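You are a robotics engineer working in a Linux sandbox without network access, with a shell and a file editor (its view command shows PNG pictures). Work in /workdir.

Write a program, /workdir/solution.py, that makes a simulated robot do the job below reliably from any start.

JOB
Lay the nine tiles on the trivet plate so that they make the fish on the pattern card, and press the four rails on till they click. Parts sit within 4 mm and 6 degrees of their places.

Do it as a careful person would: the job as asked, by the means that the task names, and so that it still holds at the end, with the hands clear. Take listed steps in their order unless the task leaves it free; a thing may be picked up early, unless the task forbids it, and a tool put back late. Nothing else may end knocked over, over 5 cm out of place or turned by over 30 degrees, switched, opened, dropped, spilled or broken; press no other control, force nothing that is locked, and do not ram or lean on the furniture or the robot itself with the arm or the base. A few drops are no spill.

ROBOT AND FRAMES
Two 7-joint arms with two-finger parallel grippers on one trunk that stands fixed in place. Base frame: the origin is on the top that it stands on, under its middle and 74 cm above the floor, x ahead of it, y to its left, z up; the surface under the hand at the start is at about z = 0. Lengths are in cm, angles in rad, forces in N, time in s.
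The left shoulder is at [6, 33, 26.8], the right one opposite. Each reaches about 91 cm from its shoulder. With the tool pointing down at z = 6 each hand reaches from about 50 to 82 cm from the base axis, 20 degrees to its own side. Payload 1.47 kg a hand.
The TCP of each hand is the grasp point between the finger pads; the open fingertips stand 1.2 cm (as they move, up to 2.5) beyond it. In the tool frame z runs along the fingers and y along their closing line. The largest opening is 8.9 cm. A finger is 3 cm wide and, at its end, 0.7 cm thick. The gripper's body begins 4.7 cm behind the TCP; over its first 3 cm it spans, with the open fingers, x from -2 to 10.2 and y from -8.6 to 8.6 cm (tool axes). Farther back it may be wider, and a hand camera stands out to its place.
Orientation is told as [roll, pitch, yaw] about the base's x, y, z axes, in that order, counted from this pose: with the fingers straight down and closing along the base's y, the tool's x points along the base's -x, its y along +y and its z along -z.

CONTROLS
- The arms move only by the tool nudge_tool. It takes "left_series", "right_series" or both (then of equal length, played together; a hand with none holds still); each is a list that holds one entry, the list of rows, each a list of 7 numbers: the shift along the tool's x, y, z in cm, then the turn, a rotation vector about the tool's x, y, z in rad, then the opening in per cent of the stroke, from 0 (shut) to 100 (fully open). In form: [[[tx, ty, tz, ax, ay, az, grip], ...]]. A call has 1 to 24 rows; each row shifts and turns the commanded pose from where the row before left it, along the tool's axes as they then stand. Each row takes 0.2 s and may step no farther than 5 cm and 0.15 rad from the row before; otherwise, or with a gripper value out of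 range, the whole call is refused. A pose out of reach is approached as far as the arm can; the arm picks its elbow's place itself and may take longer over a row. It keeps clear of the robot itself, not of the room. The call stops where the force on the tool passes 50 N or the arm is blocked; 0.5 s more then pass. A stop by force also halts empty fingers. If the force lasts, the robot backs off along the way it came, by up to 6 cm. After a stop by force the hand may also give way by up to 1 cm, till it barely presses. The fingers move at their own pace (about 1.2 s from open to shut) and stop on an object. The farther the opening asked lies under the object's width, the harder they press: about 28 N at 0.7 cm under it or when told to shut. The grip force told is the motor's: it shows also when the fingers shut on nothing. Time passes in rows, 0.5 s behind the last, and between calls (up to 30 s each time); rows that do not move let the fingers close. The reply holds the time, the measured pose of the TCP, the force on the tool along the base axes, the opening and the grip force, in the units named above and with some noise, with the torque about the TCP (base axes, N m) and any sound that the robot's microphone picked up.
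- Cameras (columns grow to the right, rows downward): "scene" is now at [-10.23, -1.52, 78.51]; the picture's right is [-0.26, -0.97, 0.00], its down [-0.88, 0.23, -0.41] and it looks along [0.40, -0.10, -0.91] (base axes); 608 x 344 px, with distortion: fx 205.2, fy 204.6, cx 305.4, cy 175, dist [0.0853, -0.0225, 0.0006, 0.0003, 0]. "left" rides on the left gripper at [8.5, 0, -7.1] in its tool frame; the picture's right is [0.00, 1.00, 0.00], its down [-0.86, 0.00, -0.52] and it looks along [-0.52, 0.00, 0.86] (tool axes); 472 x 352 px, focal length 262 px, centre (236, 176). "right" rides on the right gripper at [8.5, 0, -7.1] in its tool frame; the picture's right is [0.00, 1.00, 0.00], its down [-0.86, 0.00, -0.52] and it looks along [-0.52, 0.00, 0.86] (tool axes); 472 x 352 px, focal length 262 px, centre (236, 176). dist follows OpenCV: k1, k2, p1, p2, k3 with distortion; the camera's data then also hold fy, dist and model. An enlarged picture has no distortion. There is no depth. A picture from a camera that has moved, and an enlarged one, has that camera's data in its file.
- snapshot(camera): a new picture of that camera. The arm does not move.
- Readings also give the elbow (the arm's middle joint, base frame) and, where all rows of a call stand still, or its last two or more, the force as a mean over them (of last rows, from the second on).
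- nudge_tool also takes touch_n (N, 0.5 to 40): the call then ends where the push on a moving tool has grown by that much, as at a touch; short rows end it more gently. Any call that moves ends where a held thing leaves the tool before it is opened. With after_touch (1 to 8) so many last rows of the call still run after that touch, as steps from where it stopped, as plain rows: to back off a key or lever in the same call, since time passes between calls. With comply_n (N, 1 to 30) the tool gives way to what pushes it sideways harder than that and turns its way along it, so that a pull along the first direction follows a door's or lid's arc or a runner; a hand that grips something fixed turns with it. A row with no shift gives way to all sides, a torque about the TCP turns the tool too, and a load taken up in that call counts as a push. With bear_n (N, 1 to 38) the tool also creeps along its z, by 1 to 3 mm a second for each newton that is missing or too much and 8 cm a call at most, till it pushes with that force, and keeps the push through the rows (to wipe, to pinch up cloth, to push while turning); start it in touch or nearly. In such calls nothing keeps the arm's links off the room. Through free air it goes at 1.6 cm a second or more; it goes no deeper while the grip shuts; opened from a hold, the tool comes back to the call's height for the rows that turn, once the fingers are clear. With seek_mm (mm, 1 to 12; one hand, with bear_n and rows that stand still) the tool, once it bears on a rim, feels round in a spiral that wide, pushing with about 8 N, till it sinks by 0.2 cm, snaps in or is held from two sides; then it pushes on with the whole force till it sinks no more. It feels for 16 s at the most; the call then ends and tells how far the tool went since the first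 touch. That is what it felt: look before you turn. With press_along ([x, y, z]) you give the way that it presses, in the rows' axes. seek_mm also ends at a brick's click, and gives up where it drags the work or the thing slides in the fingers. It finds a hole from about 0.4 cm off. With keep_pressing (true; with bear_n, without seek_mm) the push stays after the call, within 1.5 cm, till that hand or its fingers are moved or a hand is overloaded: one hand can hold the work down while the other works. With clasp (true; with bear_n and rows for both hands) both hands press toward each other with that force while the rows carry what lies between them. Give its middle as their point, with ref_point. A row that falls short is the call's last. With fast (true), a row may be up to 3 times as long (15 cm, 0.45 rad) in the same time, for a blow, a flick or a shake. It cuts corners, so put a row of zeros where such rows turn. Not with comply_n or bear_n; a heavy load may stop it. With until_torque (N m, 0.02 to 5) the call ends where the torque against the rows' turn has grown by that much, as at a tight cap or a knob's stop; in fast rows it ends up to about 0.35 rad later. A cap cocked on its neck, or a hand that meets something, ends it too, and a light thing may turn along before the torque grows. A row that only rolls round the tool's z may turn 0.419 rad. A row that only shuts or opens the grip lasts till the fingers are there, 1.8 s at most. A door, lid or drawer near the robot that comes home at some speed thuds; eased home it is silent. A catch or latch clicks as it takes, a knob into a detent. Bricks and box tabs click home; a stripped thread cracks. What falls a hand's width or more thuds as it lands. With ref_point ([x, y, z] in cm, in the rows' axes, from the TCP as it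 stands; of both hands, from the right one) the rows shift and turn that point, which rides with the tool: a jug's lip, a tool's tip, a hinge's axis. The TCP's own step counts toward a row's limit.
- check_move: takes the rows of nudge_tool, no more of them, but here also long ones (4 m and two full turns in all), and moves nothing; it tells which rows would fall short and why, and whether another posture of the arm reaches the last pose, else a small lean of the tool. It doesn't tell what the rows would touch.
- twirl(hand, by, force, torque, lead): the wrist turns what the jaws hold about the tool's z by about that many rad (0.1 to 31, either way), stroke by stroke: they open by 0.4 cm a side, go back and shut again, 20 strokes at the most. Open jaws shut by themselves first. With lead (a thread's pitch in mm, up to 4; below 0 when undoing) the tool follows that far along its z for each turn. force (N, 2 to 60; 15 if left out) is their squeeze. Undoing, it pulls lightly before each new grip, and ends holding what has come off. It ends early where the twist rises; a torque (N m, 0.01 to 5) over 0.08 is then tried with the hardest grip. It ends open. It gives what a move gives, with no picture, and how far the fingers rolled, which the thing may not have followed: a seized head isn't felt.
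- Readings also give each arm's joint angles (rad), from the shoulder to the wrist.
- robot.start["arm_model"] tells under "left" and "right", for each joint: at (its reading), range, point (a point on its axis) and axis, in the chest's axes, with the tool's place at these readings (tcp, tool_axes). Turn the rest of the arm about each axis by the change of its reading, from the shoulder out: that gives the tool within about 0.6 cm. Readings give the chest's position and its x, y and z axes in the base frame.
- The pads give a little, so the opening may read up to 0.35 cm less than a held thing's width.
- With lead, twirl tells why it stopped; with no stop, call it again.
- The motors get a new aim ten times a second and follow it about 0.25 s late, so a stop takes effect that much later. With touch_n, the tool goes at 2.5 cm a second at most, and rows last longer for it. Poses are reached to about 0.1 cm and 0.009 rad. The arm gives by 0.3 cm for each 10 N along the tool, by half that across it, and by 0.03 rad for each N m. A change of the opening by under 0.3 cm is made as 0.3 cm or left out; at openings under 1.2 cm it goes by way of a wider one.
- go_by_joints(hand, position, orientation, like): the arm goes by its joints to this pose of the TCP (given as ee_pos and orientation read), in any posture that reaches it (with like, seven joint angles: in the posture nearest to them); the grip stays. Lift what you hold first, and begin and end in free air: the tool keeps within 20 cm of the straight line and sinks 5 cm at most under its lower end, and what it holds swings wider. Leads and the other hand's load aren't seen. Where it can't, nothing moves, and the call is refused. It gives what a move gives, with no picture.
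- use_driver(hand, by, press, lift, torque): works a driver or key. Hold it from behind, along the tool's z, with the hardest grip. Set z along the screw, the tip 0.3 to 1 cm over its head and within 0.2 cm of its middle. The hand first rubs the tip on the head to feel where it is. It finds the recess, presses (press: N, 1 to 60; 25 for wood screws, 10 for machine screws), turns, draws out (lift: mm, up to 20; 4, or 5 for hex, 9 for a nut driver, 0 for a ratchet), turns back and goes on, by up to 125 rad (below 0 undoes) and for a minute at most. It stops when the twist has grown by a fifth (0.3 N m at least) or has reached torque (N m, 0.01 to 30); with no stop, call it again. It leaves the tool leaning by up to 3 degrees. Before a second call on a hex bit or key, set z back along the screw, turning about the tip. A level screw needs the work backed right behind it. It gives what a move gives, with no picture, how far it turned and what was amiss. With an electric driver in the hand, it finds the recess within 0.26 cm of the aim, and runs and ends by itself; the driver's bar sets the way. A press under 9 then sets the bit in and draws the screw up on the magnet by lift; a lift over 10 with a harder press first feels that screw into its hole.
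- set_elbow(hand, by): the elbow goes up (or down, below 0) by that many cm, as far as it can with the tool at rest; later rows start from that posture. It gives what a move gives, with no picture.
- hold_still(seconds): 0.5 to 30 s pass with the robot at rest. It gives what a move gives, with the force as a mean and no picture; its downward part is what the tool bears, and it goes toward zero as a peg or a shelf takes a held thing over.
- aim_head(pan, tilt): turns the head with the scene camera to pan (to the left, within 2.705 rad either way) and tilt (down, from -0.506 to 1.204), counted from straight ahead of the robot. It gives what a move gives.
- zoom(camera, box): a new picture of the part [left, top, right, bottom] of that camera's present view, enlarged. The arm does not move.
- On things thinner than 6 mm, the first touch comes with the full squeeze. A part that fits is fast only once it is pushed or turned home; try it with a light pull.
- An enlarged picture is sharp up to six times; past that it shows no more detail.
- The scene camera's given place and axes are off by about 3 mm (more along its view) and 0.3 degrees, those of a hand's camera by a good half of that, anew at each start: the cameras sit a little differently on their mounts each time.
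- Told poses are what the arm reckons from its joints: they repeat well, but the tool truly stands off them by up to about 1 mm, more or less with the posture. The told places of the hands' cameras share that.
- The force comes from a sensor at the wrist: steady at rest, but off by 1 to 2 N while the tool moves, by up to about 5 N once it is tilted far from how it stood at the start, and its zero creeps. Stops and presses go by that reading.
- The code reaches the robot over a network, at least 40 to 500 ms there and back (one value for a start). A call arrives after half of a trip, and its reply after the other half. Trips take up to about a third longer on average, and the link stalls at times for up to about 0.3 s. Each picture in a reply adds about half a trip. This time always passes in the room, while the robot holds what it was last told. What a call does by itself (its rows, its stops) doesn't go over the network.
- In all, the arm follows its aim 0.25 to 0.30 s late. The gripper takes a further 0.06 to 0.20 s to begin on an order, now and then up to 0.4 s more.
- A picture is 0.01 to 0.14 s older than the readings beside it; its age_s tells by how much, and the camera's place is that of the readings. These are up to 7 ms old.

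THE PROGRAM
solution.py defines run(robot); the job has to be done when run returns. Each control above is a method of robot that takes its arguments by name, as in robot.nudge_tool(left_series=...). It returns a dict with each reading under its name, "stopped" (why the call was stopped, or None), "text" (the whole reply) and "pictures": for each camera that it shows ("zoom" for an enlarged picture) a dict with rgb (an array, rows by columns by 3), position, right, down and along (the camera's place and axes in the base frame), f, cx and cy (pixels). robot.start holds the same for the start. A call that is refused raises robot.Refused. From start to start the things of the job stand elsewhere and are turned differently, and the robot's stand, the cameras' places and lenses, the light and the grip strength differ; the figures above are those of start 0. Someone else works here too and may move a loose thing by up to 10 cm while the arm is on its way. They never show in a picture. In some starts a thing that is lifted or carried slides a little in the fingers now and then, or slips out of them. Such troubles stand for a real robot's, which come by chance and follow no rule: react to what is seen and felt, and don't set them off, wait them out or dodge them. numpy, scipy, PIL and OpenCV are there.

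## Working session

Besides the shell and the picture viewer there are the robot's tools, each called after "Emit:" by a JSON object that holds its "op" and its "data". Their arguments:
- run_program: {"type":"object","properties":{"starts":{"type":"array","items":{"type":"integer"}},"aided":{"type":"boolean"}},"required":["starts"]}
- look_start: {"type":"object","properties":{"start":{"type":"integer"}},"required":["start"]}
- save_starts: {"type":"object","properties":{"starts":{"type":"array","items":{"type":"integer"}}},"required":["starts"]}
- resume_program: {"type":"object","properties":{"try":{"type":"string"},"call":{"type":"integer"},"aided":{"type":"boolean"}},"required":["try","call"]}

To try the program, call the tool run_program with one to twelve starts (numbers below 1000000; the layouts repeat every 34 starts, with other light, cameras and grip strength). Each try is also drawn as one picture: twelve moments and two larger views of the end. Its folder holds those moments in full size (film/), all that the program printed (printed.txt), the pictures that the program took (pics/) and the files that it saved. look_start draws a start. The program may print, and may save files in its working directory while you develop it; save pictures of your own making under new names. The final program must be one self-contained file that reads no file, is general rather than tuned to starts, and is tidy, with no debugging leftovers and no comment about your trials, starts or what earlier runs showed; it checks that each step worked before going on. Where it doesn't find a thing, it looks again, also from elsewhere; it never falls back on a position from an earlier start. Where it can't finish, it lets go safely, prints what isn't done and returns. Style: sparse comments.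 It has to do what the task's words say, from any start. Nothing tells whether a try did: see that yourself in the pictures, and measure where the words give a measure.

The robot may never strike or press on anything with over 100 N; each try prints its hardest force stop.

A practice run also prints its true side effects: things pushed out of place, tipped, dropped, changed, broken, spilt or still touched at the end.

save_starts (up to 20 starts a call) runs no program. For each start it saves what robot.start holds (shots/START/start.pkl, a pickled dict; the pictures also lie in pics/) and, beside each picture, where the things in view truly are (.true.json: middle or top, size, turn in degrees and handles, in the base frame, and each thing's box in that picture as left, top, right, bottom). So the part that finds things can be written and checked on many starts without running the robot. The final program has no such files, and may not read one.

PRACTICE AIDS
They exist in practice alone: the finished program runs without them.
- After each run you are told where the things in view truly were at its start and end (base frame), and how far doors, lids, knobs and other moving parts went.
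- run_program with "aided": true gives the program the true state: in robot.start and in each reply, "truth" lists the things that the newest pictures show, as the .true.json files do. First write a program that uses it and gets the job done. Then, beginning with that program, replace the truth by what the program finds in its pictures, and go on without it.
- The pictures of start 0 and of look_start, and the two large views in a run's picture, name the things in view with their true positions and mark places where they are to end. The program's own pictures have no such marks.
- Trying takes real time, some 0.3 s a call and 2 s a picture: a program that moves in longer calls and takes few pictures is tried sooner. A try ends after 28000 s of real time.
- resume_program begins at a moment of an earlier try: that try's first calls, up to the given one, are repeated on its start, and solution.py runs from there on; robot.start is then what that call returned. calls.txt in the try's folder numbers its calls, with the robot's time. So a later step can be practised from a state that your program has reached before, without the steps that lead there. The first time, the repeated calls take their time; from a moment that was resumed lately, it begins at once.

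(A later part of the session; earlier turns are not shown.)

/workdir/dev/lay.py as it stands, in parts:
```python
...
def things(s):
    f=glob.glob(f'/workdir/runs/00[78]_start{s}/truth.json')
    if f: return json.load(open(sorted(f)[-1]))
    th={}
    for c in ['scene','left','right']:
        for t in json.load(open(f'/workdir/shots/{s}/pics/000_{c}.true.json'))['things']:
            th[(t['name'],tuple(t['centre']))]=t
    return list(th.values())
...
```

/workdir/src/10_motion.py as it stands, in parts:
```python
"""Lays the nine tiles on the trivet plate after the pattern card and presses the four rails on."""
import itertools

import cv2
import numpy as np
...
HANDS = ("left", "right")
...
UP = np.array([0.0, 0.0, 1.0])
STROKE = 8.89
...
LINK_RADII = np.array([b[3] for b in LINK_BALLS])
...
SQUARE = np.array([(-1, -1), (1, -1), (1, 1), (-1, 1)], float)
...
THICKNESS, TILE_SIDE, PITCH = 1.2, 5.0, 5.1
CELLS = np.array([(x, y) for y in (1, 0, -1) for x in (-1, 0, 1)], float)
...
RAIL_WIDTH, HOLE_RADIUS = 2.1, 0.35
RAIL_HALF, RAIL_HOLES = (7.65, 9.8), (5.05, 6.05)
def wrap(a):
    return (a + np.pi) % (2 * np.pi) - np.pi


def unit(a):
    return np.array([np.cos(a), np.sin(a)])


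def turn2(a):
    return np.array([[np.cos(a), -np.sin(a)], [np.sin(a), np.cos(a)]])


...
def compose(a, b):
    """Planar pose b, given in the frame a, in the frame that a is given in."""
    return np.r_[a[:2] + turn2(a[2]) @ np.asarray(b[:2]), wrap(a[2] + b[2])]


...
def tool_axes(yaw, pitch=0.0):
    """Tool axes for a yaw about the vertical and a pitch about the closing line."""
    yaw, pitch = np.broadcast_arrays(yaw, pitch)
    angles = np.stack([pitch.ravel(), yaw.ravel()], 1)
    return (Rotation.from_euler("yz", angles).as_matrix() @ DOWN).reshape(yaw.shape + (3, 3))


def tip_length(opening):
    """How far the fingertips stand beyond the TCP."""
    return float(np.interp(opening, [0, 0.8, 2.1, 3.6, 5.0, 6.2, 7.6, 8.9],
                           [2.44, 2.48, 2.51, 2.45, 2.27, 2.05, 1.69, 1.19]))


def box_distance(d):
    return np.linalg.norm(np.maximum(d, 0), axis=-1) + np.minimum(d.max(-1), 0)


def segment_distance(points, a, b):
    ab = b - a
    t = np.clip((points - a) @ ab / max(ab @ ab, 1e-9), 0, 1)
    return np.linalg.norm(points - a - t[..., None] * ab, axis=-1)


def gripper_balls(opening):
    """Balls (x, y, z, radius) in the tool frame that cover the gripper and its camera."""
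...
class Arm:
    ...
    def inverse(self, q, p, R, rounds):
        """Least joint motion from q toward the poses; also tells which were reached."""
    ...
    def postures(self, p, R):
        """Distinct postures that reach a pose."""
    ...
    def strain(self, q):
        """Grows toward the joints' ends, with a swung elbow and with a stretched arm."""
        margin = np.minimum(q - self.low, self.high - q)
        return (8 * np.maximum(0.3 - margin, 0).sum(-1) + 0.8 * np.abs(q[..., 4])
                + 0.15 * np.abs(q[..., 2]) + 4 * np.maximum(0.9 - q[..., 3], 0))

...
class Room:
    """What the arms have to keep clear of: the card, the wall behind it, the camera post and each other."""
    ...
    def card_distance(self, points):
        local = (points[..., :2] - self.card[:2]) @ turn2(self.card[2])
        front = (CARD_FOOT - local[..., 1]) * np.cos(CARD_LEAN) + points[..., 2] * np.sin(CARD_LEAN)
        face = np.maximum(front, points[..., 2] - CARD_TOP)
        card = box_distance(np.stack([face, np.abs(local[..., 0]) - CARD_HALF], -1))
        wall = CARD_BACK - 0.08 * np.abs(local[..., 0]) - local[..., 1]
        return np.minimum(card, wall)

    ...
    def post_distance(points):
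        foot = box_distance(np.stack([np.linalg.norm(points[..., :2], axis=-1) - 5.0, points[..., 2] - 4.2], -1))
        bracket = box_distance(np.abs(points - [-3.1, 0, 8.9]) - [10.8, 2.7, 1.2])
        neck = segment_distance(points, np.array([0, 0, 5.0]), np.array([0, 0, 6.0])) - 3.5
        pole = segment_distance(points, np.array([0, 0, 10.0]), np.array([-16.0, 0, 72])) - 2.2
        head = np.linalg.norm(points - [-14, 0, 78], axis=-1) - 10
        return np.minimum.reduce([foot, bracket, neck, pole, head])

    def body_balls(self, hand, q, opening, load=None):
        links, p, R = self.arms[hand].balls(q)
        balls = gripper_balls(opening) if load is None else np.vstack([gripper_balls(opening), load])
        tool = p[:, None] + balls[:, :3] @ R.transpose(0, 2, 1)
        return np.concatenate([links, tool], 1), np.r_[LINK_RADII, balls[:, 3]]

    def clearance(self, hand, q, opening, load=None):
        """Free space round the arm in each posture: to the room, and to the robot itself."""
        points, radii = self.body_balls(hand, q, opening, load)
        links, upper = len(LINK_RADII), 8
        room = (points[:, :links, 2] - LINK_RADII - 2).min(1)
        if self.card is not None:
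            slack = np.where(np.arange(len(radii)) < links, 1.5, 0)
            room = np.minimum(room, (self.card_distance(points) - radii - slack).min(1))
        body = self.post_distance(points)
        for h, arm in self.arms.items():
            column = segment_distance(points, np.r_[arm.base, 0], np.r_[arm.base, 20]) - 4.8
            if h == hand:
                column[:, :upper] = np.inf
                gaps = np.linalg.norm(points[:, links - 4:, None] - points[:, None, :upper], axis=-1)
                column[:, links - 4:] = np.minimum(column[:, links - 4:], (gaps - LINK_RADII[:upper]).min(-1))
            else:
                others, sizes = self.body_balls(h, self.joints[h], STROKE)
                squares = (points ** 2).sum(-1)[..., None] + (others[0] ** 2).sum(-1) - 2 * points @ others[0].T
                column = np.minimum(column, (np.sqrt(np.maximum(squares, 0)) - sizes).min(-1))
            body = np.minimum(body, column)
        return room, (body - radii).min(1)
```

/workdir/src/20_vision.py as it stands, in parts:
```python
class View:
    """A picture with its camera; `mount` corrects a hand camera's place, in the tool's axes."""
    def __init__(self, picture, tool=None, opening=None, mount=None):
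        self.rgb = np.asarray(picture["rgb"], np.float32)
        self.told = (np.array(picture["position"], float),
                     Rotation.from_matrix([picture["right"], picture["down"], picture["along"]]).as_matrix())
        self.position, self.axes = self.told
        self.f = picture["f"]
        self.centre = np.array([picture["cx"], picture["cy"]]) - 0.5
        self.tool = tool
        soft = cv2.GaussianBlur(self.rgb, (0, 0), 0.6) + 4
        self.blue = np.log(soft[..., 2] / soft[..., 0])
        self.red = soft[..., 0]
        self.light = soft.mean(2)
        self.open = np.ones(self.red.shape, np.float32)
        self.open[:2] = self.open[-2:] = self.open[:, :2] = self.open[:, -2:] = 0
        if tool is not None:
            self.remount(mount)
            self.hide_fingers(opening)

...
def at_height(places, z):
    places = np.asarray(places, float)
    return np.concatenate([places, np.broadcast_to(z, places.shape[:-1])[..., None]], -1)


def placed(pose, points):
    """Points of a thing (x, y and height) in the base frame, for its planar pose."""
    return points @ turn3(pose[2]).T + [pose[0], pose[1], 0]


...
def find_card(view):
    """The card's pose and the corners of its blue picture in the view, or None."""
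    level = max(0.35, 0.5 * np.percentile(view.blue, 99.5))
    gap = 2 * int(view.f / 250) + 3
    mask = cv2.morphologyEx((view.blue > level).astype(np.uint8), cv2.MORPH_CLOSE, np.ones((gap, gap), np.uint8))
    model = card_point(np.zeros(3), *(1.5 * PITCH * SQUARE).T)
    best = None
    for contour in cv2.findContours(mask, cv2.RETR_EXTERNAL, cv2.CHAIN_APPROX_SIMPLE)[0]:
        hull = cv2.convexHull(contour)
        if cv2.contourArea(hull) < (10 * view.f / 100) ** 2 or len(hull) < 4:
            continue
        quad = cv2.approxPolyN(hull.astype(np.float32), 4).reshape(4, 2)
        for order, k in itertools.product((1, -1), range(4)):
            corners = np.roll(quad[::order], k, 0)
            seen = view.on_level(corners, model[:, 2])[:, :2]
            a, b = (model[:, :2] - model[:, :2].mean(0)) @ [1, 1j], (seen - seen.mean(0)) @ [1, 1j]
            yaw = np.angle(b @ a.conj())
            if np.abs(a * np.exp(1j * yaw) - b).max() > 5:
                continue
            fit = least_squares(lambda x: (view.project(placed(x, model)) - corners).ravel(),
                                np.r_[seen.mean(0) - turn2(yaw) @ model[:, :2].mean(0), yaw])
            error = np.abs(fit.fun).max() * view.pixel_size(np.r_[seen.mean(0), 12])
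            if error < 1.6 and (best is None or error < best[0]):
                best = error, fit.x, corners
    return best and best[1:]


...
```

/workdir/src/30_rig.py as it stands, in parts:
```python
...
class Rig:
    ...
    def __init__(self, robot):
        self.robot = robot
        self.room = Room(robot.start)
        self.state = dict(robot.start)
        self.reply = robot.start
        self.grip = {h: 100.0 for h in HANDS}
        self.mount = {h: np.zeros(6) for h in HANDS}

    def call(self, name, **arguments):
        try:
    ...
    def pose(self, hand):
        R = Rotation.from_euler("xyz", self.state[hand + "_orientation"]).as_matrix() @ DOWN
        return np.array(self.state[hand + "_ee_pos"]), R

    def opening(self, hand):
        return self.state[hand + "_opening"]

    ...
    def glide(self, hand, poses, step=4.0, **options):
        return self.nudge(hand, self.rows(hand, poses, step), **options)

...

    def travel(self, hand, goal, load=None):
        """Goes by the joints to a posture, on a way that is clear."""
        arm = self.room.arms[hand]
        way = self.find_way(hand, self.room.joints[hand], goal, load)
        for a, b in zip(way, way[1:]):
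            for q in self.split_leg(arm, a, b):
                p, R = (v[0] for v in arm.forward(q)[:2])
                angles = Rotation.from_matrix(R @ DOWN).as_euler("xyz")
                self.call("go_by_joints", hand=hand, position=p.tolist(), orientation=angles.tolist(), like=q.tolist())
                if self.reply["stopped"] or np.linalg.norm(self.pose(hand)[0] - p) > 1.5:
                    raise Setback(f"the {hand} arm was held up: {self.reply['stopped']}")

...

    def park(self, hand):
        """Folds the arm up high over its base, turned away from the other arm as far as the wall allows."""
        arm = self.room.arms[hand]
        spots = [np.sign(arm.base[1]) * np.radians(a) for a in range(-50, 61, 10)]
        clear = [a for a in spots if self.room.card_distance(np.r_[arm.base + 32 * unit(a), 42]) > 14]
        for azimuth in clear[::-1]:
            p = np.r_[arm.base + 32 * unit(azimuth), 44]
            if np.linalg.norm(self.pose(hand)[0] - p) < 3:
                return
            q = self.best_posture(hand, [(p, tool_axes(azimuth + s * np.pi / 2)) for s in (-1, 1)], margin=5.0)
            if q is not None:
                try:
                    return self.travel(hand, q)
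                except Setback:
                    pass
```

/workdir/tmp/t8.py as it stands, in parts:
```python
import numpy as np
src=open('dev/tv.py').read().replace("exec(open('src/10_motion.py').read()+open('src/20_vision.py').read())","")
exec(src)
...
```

View /workdir/tmp/m.png

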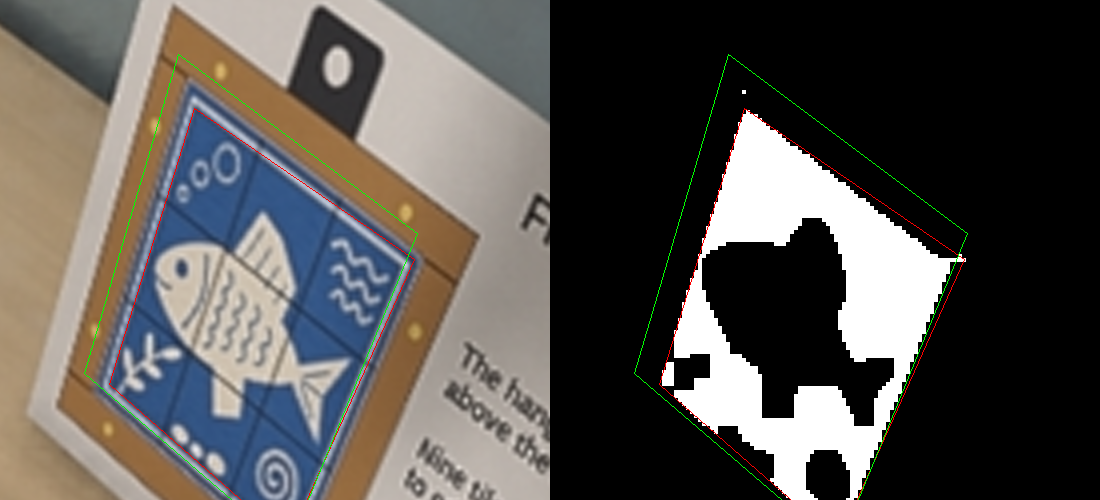

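```bash
cd /workdir; python - <<'E'
s=open('src/20_vision.py').read()
s=s.replace("if error < 1.6 and","if error < 2.5 and")
open('src/20_vision.py','w').write(s)

m=open('src/10_motion.py').read()
a=m.index("    def body_balls");
m=m[:a]+'''    def fixed_distance(self, points):
        columns = [segment_distance(points, np.r_[arm.base, 0], np.r_[arm.base, 20]) - 6.2 for arm in self.arms.values()]
        return np.minimum.reduce([self.card_distance(points), self.post_distance(points), *columns])

    def body_balls(self, hand, q, opening):
        links, p, R = self.arms[hand].balls(q)
        balls = gripper_balls(opening)
        tool = p[:, None] + balls[:, :3] @ R.transpose(0, 2, 1)
        return np.concatenate([links, tool], 1), np.r_[LINK_RADII, balls[:, 3]]

    def clearance(self, hand, q, opening, others=None):
        """Free space round the arm in each posture: to the room, and to the robot itself."""
        points, radii = self.body_balls(hand, q, opening)
        links, upper = len(LINK_RADII), 8
        room = (points[:, :links + 1, 2] - radii[:links + 1] - 1).min(1)
        if self.card is not None:
            slack = np.where(np.arange(len(radii)) < links, 1.5, 0)
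            room = np.minimum(room, (self.card_distance(points) - radii - slack).min(1))
        body = self.post_distance(points)
        for h, arm in self.arms.items():
            column = segment_distance(points, np.r_[arm.base, 0], np.r_[arm.base, 20]) - 4.8
            if h == hand:
                column[:, :upper] = np.inf
                gaps = np.linalg.norm(points[:, links - 4:, None] - points[:, None, :upper], axis=-1)
                column[:, links - 4:] = np.minimum(column[:, links - 4:], (gaps - LINK_RADII[:upper]).min(-1))
            else:
                centres, sizes = self.body_balls(h, (others or self.joints)[h], STROKE)
                squares = (points ** 2).sum(-1)[..., None] + (centres[0] ** 2).sum(-1) - 2 * points @ centres[0].T
                column = np.minimum(column, (np.sqrt(np.maximum(squares, 0)) - sizes).min(-1))
            body = np.minimum(body, column)
        return room, (body - radii).min(1)

    def resting_posture(self, hand):
        """Upper arm upright with its bulge away from the work, hand held high on a side that the wall leaves free."""
        arm = self.arms[hand]
        side = np.sign(arm.base[1])
        first, azimuth = (g.ravel() for g in np.meshgrid(np.linspace(-2.8, 2.8, 29), side * np.arange(1.0, 2.7, 0.2)))
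        q = np.tile([0, 0, 0, 0.9, 0, np.pi - 0.9, 1.5], (len(first), 1))
        q[:, 0], q[:, 2] = first, wrap(arm.sense * azimuth - first)
        points, radii = self.body_balls(hand, q, STROKE)
        wall = (self.card_distance(points) - radii).min(1)
        bulge = (points[:, 3, :2] - arm.base) @ unit(-side * 0.9)
        cost = np.maximum(10 - wall, 0) + np.abs(azimuth) + np.maximum(bulge, -5) + 0.5 * np.abs(q[:, [0, 2]]).sum(1)
        return q[np.where(np.abs(q[:, 2]) < 2.8, cost, np.inf).argmin()]
'''
m=m.replace("import itertools\n","import itertools\nfrom collections import namedtuple\n")
open('src/10_motion.py','w').write(m)

r=open('src/30_rig.py').read()
r=r.replace("goal, load=None):","goal):").replace(", goal, load)",", goal)").replace("opening, load)","opening)")
a=r.index("    def park")
r=r[:a]+'''    def settle(self, hand, p, R):
        """Goes to a pose as exactly as the joints allow."""
        for _ in range(4):
            self.glide(hand, [(p, R)], 2.0)
            if np.linalg.norm(self.pose(hand)[0] - p) < 0.05:
                break

    def feel(self, hand, by):
        """Moves slowly; tells whether it met something."""
        return self.shift(hand, by, 0.13, touch_n=4) is not None

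    def look(self, hand):
        picture = self.call("snapshot", camera=hand)["pictures"][hand]
        return View(picture, self.pose(hand), self.opening(hand), self.mount[hand])

    def aim(self, pan, tilt):
        self.call("aim_head", pan=float(np.clip(pan, -2.7, 2.7)), tilt=float(np.clip(tilt, 0, 1.2)))
        self.head = self.call("snapshot", camera="scene")["pictures"]["scene"]

    def zoom(self, points):
        """An enlarged picture from the head that holds the points."""
        head = self.head
        local = (points - head["position"]) @ np.array([head["right"], head["down"], head["along"]]).T
        lens = np.array([[head["f"], 0, head["cx"]], [0, head.get("fy", head["f"]), head["cy"]], [0, 0, 1]])
        rays = at_height(np.clip(local[:, :2] / np.maximum(local[:, 2:], 1), -1.6, 1.6), 1)
        pixels = cv2.projectPoints(rays, np.zeros(3), np.zeros(3), lens, np.array(head.get("dist", [0] * 5), float))[0][:, 0]
        size = np.array(np.shape(head["rgb"])[1::-1])
        low = np.clip(pixels.min(0), 0, size - 30)
        box = np.r_[low, np.clip(pixels.max(0), low + 30, size)]
        return View(self.call("zoom", camera="scene", box=box.astype(int).tolist())["pictures"]["zoom"])
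'''
r=r.replace("        self.mount = {h: np.zeros(6) for h in HANDS}\n","        self.mount = {h: np.zeros(6) for h in HANDS}\n        self.head = None\n")
open('src/30_rig.py','w').write(r)
E
cat > src/40_plan.py <<'E'


CARRY_TOP, HOVER = 4.3, 6.0
SHALLOW, DEEP = 0.5, 0.9

Grip = namedtuple("Grip", "offset axes")
Plan = namedtuple("Plan", "cost margin hand grip hover goal spin bend")


class Part:
    """A tile (told by its cell) or a rail (0 short, 1 long): the planar pose and height of its top."""

    def __init__(self, pose, tile=None, rail=None):
        self.pose, self.top, self.tile, self.rail = pose, THICKNESS, tile, rail
        self.half = np.array([TILE_SIDE / 2] * 2 if rail is None else [RAIL_HALF[rail], RAIL_WIDTH / 2])
        self.width = 2 * self.half[1]
        self.done = False

    def distance(self, places):
        return box_distance(np.abs((places - self.pose[:2]) @ turn2(self.pose[2])) - self.half)

    def rim(self):
        """Points round the part, in its own frame."""
        t = np.linspace(0, 1, 6, endpoint=False)[:, None, None]
        return at_height(((SQUARE + t * (np.roll(SQUARE, 1, 0) - SQUARE)) * self.half).reshape(-1, 2), 0)

    def grips(self, depth, awkward):
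        """Tool poses in the part's frame: upright in its middle, or also leaning and off the middle."""
        turns = np.arange(4) * np.pi / 2 if self.rail is None else (0, np.pi)
        pitches = (0, -0.25, 0.25, -0.5, 0.5) if awkward else (0,)
        shifts = (0, -3.5, 3.5) if awkward and self.rail is not None else (0,)
        for turn, pitch, shift in itertools.product(turns, pitches, shifts):
            R = tool_axes(turn, pitch)
            yield Grip([shift, 0, 1.5 * abs(np.sin(pitch)) - depth] - tip_length(self.width) * R[:, 2], R)


def tool_for(grip, pose, top):
    """The tool's pose that holds a part level at a planar pose; takes one pose or many."""
    turn = Rotation.from_rotvec(pose[..., 2:] * UP).as_matrix()
    return at_height(pose[..., :2], top) + turn @ grip.offset, turn @ grip.axes


def finger_prints(grip, pose, opening):
    """Places on the table that the two fingertips stand over."""
    p, R = tool_for(grip, pose, 0)
    tips = [(x, s * (opening / 2 + y), tip_length(opening))
            for x in (-1.5, -0.75, 0, 0.75, 1.5) for s in (-1, 1) for y in (0, 0.7)]
    return (p + tips @ R.T)[:, :2]


def carry_way(start, goal, spin, bend):
    t = np.linspace(0, 1, 20)[:, None]
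    line = goal[:2] - start[:2]
    across = turn2(np.pi / 2) @ line / (np.linalg.norm(line) + 1e-6)
    turn = spin + wrap(goal[2] - start[2] - spin)
    return np.c_[start[:2] + t * line + bend * np.sin(np.pi * t) * across, start[2] + turn * np.clip(1.5 * t - 0.3, 0, 1)]


class Planner:
    """Chooses hand, grip and way for carrying a part low over the table, by playing the arm's motion through."""

    def __init__(self, room):
        self.room = room
        self.rest = {h: room.resting_posture(h) for h in HANDS}

    def margins(self, hand, q, opening):
        room, body = self.room.clearance(hand, q, opening, self.rest)
        return np.minimum(room, body - 0.5)

    def takes(self, part, others, depth, awkward):
        """Ways to take the part where it lies, as (hand, grip, posture, margin, cost)."""
        found = []
        for hand, grip in itertools.product(HANDS, part.grips(depth, awkward)):
            prints = finger_prints(grip, part.pose, part.width + 1.1)
            free = min([other.distance(prints).min() for other in others if other.top > part.top - depth], default=1)
            arm = self.room.arms[hand]
            q = arm.postures(*tool_for(grip, part.pose, part.top))
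            if not len(q):
                continue
            margin = self.margins(hand, q, part.width + 1.1)
            extra = 12 * max(0.5 - free, 0) + 3 * np.arccos(-grip.axes[2, 2]) + 0.3 * np.abs(grip.offset[0])
            cost = arm.strain(q) + 2 * np.maximum(3 - margin, 0)
            found += [(hand, grip, q[i], margin[i], extra) for i in np.argsort(cost)[:4] if margin[i] > -0.3]
        return found

    def plans(self, part, takes, goals, top, bends=(0,)):
        """Plans for bringing the part to any of the goals, best first."""
        found = []
        for hand, arm in self.room.arms.items():
            options = [(take, goal, spin, bend) for take in takes if take[0] == hand for goal in goals for bend in bends
                       for spin in wrap(goal[2] - part.pose[2]) + np.array([0, -2, 2]) * np.pi if abs(spin) < 4.8]
            if not options:
                continue
            ways = np.array([carry_way(part.pose, *option[1:]) for option in options])
            ways = np.concatenate([ways, ways[:, -1:]], 1)
            tops = np.r_[np.full(ways.shape[1] - 1, CARRY_TOP), top]
            p, R = map(np.array, zip(*(tool_for(option[0][1], way, tops) for option, way in zip(options, ways))))
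            q = np.array([option[0][2] for option in options])
            hover, good = arm.inverse(q, p[:, 0] + (part.top + HOVER - CARRY_TOP) * UP, R[:, 0], 8)
            track = [hover]
            for k in range(ways.shape[1]):
                q, reached = arm.inverse(q, p[:, k], R[:, k], 4)
                good &= reached & (np.minimum(q - arm.low, arm.high - q).min(1) > 0.1)
                track.append(q)
            track = np.stack(track, 1)
            for i in np.flatnonzero(good):
                (_, grip, _, margin, extra), goal, spin, bend = options[i]
                load = np.array([placed(pose, part.rim()) for pose in ways[i, 1:]]) + (CARRY_TOP - 0.6) * UP
                margin = min(margin, self.margins(hand, track[i], part.width + 1.1).min(),
                             self.room.fixed_distance(load).min() + 1.0)
                cost = (extra + arm.strain(track[i]).max() + 2 * max(3.5 - margin, 0)
                        + 0.1 * np.abs(np.diff(track[i], axis=0)).sum() + 0.03 * abs(bend))
                found.append(Plan(cost, margin, hand, grip, hover[i], goal, spin, bend))
        return sorted(found, key=lambda plan: plan.cost)

    def routes(self, part, takes, goals, top):
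        """As plans, on curved ways too where the straight ones are tight."""
        found = self.plans(part, takes, goals, top)
        if not found or found[0].margin < min(2.5, max(take[3] for take in takes) - 0.3):
            found += self.plans(part, takes, goals, top, (-16, -8, 8, 16))
        return sorted((plan for plan in found if plan.margin > -0.3), key=lambda plan: plan.cost)
E
cat > tmp/t9.py <<'E'
import sys,time,pickle;sys.path.insert(0,'dev');import lay
exec(''.join(open(f'src/{f}.py').read() for f in('10_motion','20_vision','30_rig','40_plan')))
np.set_printoptions(precision=1,suppress=True,linewidth=150)
for s in map(int,sys.argv[1:]):
    st=pickle.load(open(f'shots/{s}/start.pkl','rb'));room=Room(st);T=lay.things(s)
    room.card=lay.pose([t for t in T if 'card' in t['name']][0]);plate=lay.pose([t for t in T if 'plate' in t['name']][0])
    pl=Planner(room)
    parts=[Part(lay.pose(t),tile=0) for t in T if 'tile' in t['name']]+[Part(lay.pose(t),rail=int('long' in t['name'])) for t in T if 'rail' in t['name']]
    t0=time.time();o=''
    for i,p in enumerate(parts):
        goals=[compose(plate,np.r_[CELLS[i%9]*5.05,0])] if p.rail is None else [compose(plate,np.r_[turn2(a)@[0,8.75],a+b]) for a in np.array([0,np.pi])+np.pi/2*(1-p.rail) for b in(0,np.pi)]
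        tk=pl.takes(p,[x for x in parts if x is not p],SHALLOW,False)
        r=pl.routes(p,tk,goals,2.1)
        if r and r[0].margin>1.5: o+=f' {r[0].hand[0]}{r[0].cost:.0f}'
        else: o+=f" [{'T' if p.rail is None else 'R'}{p.pose[:2]} {r[0].margin if r else -9:.1f} tk{max([t[3] for t in tk],default=-9):.1f}]"
    print(s,len(parts),o,'%.0fs'%(time.time()-t0), pl.rest['left'][[0,2]],pl.rest['right'][[0,2]])
E
(python tmp/t9.py $(seq 0 16) > tmp/o1.txt &  python tmp/t9.py $(seq 17 33) > tmp/o2.txt; wait; cat tmp/o1.txt tmp/o2.txt)
```

```text
0 13  r1 [T[-6.6 -6.4] -9.0 tk-9.0] [T[ 6.1 -9.2] 0.7 tk0.7] r1 l1 l0 r0 r0 r0 r0 l0 r0 r2 2s [1.8 2.1] [ 1.6 -2.6]
1 13  r1 l0 l1 [T[13.6 -0.8] 0.1 tk0.1] l0 [T[ 9.8 21.8] 0.3 tk0.7] l1 l0 l1 l0 l0 r0 l1 2s [ 1.6 -2.6] [1.8 1.9]
2 13  r2 l0 l0 r2 r1 r1 l0 r1 r0 r0 r3 [R[ 21.5 -45.1] -9.0 tk-9.0] r1 2s [ 1.6 -2.6] [ 1.6 -2.6]
3 13  l1 l2 [T[-0.5 50.7] -9.0 tk-9.0] r0 [T[19.  45.5] -9.0 tk-9.0] r1 [T[ 2.5 12.7] -9.0 tk1.2] [T[29.  43.7] -9.0 tk5.7] [T[19.8 58.2] -9.0 tk7.8] [R[47. 43.] 0.8 tk0.8] l1 l1 r0 2s [ 1.6 -2.6] [ 1.6 -2.6]
4 13  [T[12.1 -0.5] -9.0 tk-9.0] r3 r1 l0 r1 l1 l1 l1 [T[23.7 39.7] -9.0 tk-9.0] l1 [R[51.3 30.7] 0.9 tk0.9] l0 r0 2s [ 1.6 -2.6] [ 1.6 -2.6]
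5 13  r1 r0 r1 l1 r0 r2 l0 r0 [T[ 21.2 -43.3] -9.0 tk-9.0] r0 r0 r0 r0 2s [ 1.6 -2.6] [ 1.6 -2.6]
6 13  r1 r0 r2 r1 l1 r4 r1 [T[  6.8 -21.1] 0.6 tk0.9] l2 l0 l2 r0 [R[50.4 -5.3] 1.1 tk1.1] 2s [1.8 2.1] [ 1.6 -2.6]
7 13  [T[8.5 7.8] 0.2 tk0.2] r1 [T[10.3 -3.5] -9.0 tk-9.0] l1 [T[  5.4 -23.7] -9.0 tk-9.0] r1 r1 [T[ 14.2 -46.9] -9.0 tk-9.0] [T[ 23.  -40.2] -9.0 tk-9.0] l0 l0 r2 r1 2s [ 1.6 -2.6] [ 1.6 -2.6]
8 13  r0 l1 l1 r3 [T[14.5 -4.9] 1.2 tk1.2] r0 r2 [T[-1.8 -9.8] -9.0 tk0.4] r1 r0 r1 r0 [R[54.7 -8.9] 0.1 tk0.1] 2s [1.8 2.3] [ 1.6 -2.6]
9 13  r1 [T[11.  -4.9] 0.1 tk0.1] l0 r1 l0 r2 r1 [T[9.5 7.6] 0.1 tk0.2] l3 r0 r0 r0 r1 1s [1.8 1.9] [ 1.6 -2.6]
10 13  [T[ 22.7 -44. ] -9.0 tk3.8] r1 r1 r1 r1 r1 l1 [T[9.6 2.2] -9.0 tk-9.0] l1 r0 l3 r0 r0 2s [ 1.6 -2.6] [ 1.6 -2.6]
11 13  r2 r1 r0 r2 l0 l1 l3 [T[11.5 -1.7] -9.0 tk-9.0] l1 l2 l1 r0 r3 2s [ 1.6 -2.6] [ 1.6 -2.6]
12 13  [T[22.3 34.2] 1.2 tk2.6] l1 l1 [T[-3.3 23.5] -9.0 tk-9.0] l1 l0 r1 l0 [T[21.6 45.9] -9.0 tk3.6] l0 l0 r0 l0 2s [ 1.6 -2.6] [1.8 1.9]
13 13  l0 l1 r1 r1 l0 l0 r1 r1 l0 r0 l0 r0 r0 2s [ 1.6 -2.6] [ 1.6 -2.6]
14 13  r0 l0 l0 l0 l1 r0 r2 l1 l0 l0 l3 r0 l0 2s [ 1.6 -2.6] [1.8 2.3]
15 13  [T[ 54.2 -51.6] 1.3 tk2.6] l4 r1 l1 r1 r1 l0 l1 [T[ 17.1 -40.8] -9.0 tk-9.0] r0 l1 r0 r0 2s [ 1.6 -2.6] [ 1.6 -2.6]
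16 13  l1 l5 r3 l4 r1 l0 r1 l2 l1 l0 l0 l0 l1 2s [ 1.6 -2.6] [ 1.6 -2.6]
17 13  l1 [T[12.6  3.4] 0.3 tk0.3] l0 r0 l2 r1 r1 [T[-4.6 11.8] -9.0 tk3.2] l1 r0 r2 r1 r0 2s [1.8 2.1] [ 1.6 -2.6]
18 13  r1 l0 l1 r0 l1 l0 r4 l1 l1 l0 l0 l0 l1 2s [ 1.6 -2.6] [1.8 2.1]
19 13  r2 r0 r0 r0 r1 [T[ 17.6 -29.1] 0.5 tk0.9] r1 l1 r2 l0 l4 r0 r1 2s [ 1.6 -2.6] [ 1.6 -2.6]
20 13  r1 r0 l4 r2 [T[ 4.6 -9.8] 1.4 tk1.4] r0 r1 [T[ 5.9 11.1] 1.2 tk2.5] r0 [R[ 17.4 -28.2] 0.1 tk0.1] r4 r0 r0 2s [1.8 2.1] [ 1.6 -2.6]
21 13  [T[14.2 -3.9] 1.2 tk1.2] l1 r1 l1 l3 r3 l0 r1 [T[ 18.9 -39.5] -9.0 tk-9.0] r0 l0 r0 r0 2s [ 1.6 -2.6] [ 1.6 -2.6]
22 13  l1 l0 l0 l1 l1 r1 r4 l1 l1 l0 l0 r0 l0 2s [ 1.6 -2.6] [1.8 2.1]
23 13  l1 r1 r1 l1 [T[14.4 -4.3] 0.9 tk0.9] r0 r2 r1 l1 r0 l0 [R[ 18.5 -41.7] -9.0 tk-9.0] r1 2s [ 1.6 -2.6] [ 1.6 -2.6]
24 13  l1 r0 l1 r2 l1 r0 l0 r1 r0 l0 [R[56.3 18. ] 0.5 tk0.5] r0 r2 2s [ 1.6 -2.6] [ 1.6 -2.6]
25 13  [T[  0.3 -22. ] 0.3 tk0.3] r2 r1 r0 r2 l0 l1 r1 r2 r0 l1 r0 r2 2s [ 1.6 -2.6] [ 1.6 -2.6]
26 13  r0 r0 l1 r1 l1 r1 [T[ 20.1 -39.7] -9.0 tk-9.0] [T[ 19.1 -48.6] -9.0 tk3.3] r2 r0 l1 r0 r1 2s [ 1.6 -2.6] [ 1.6 -2.6]
27 13  r0 l2 r2 r4 [T[ 8.6 -6.4] -9.0 tk-9.0] l1 r1 [T[  5.8 -45.3] -9.0 tk-9.0] [T[ 23.2 -44.1] -9.0 tk1.0] r1 r0 r0 r0 1s [ 1.6 -2.6] [ 1.6 -2.6]
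28 13  [T[ 18.8 -38.5] -9.0 tk-9.0] r0 r1 l0 l1 l1 l1 r2 [T[ 14.  -48.8] -9.0 tk-9.0] [R[52.1 13.5] 0.6 tk0.6] l1 r0 r2 2s [ 1.6 -2.6] [ 1.6 -2.6]
29 13  [T[ 17.8 -45.8] -9.0 tk-9.0] r2 r0 r1 l1 [T[ 12.6 -23.7] 0.5 tk0.9] [T[ 26.9 -37.9] -9.0 tk4.3] r1 r2 r0 l0 r0 r4 2s [ 1.6 -2.6] [ 1.6 -2.6]
30 13  r2 l0 l1 r0 r1 r2 l3 l1 l0 l0 [R[16.   0.5] 0.8 tk0.8] [R[ 15.3 -49.4] -9.0 tk-9.0] r0 2s [ 1.6 -2.6] [ 1.6 -2.6]
31 13  r0 l1 r1 r1 [T[ 17.4 -28.8] 0.4 tk0.8] r1 r5 r2 l2 r0 r0 [R[ 17.3 -50.9] -9.0 tk5.0] [R[ 51.3 -25.6] 0.8 tk0.8] 2s [ 1.6 -2.6] [ 1.6 -2.6]
32 13  [T[ 11.5 -46. ] -9.0 tk-9.0] l1 [T[21.4 18.8] -9.0 tk7.8] [T[ 41.5 -30.9] -9.0 tk7.8] l1 r7 [T[ 23.  -42.1] -9.0 tk-9.0] l2 l1 l0 l0 r0 r3 1s [ 1.6 -2.6] [ 1.6 -2.6]
33 13  r1 r0 l0 r1 l4 l0 l1 [T[ 4.1 13. ] 0.6 tk0.6] r0 [R[  3.1 -14.5] 0.8 tk1.1] r0 r0 r0 2s [1.8 2.1] [ 1.6 -2.6]
```

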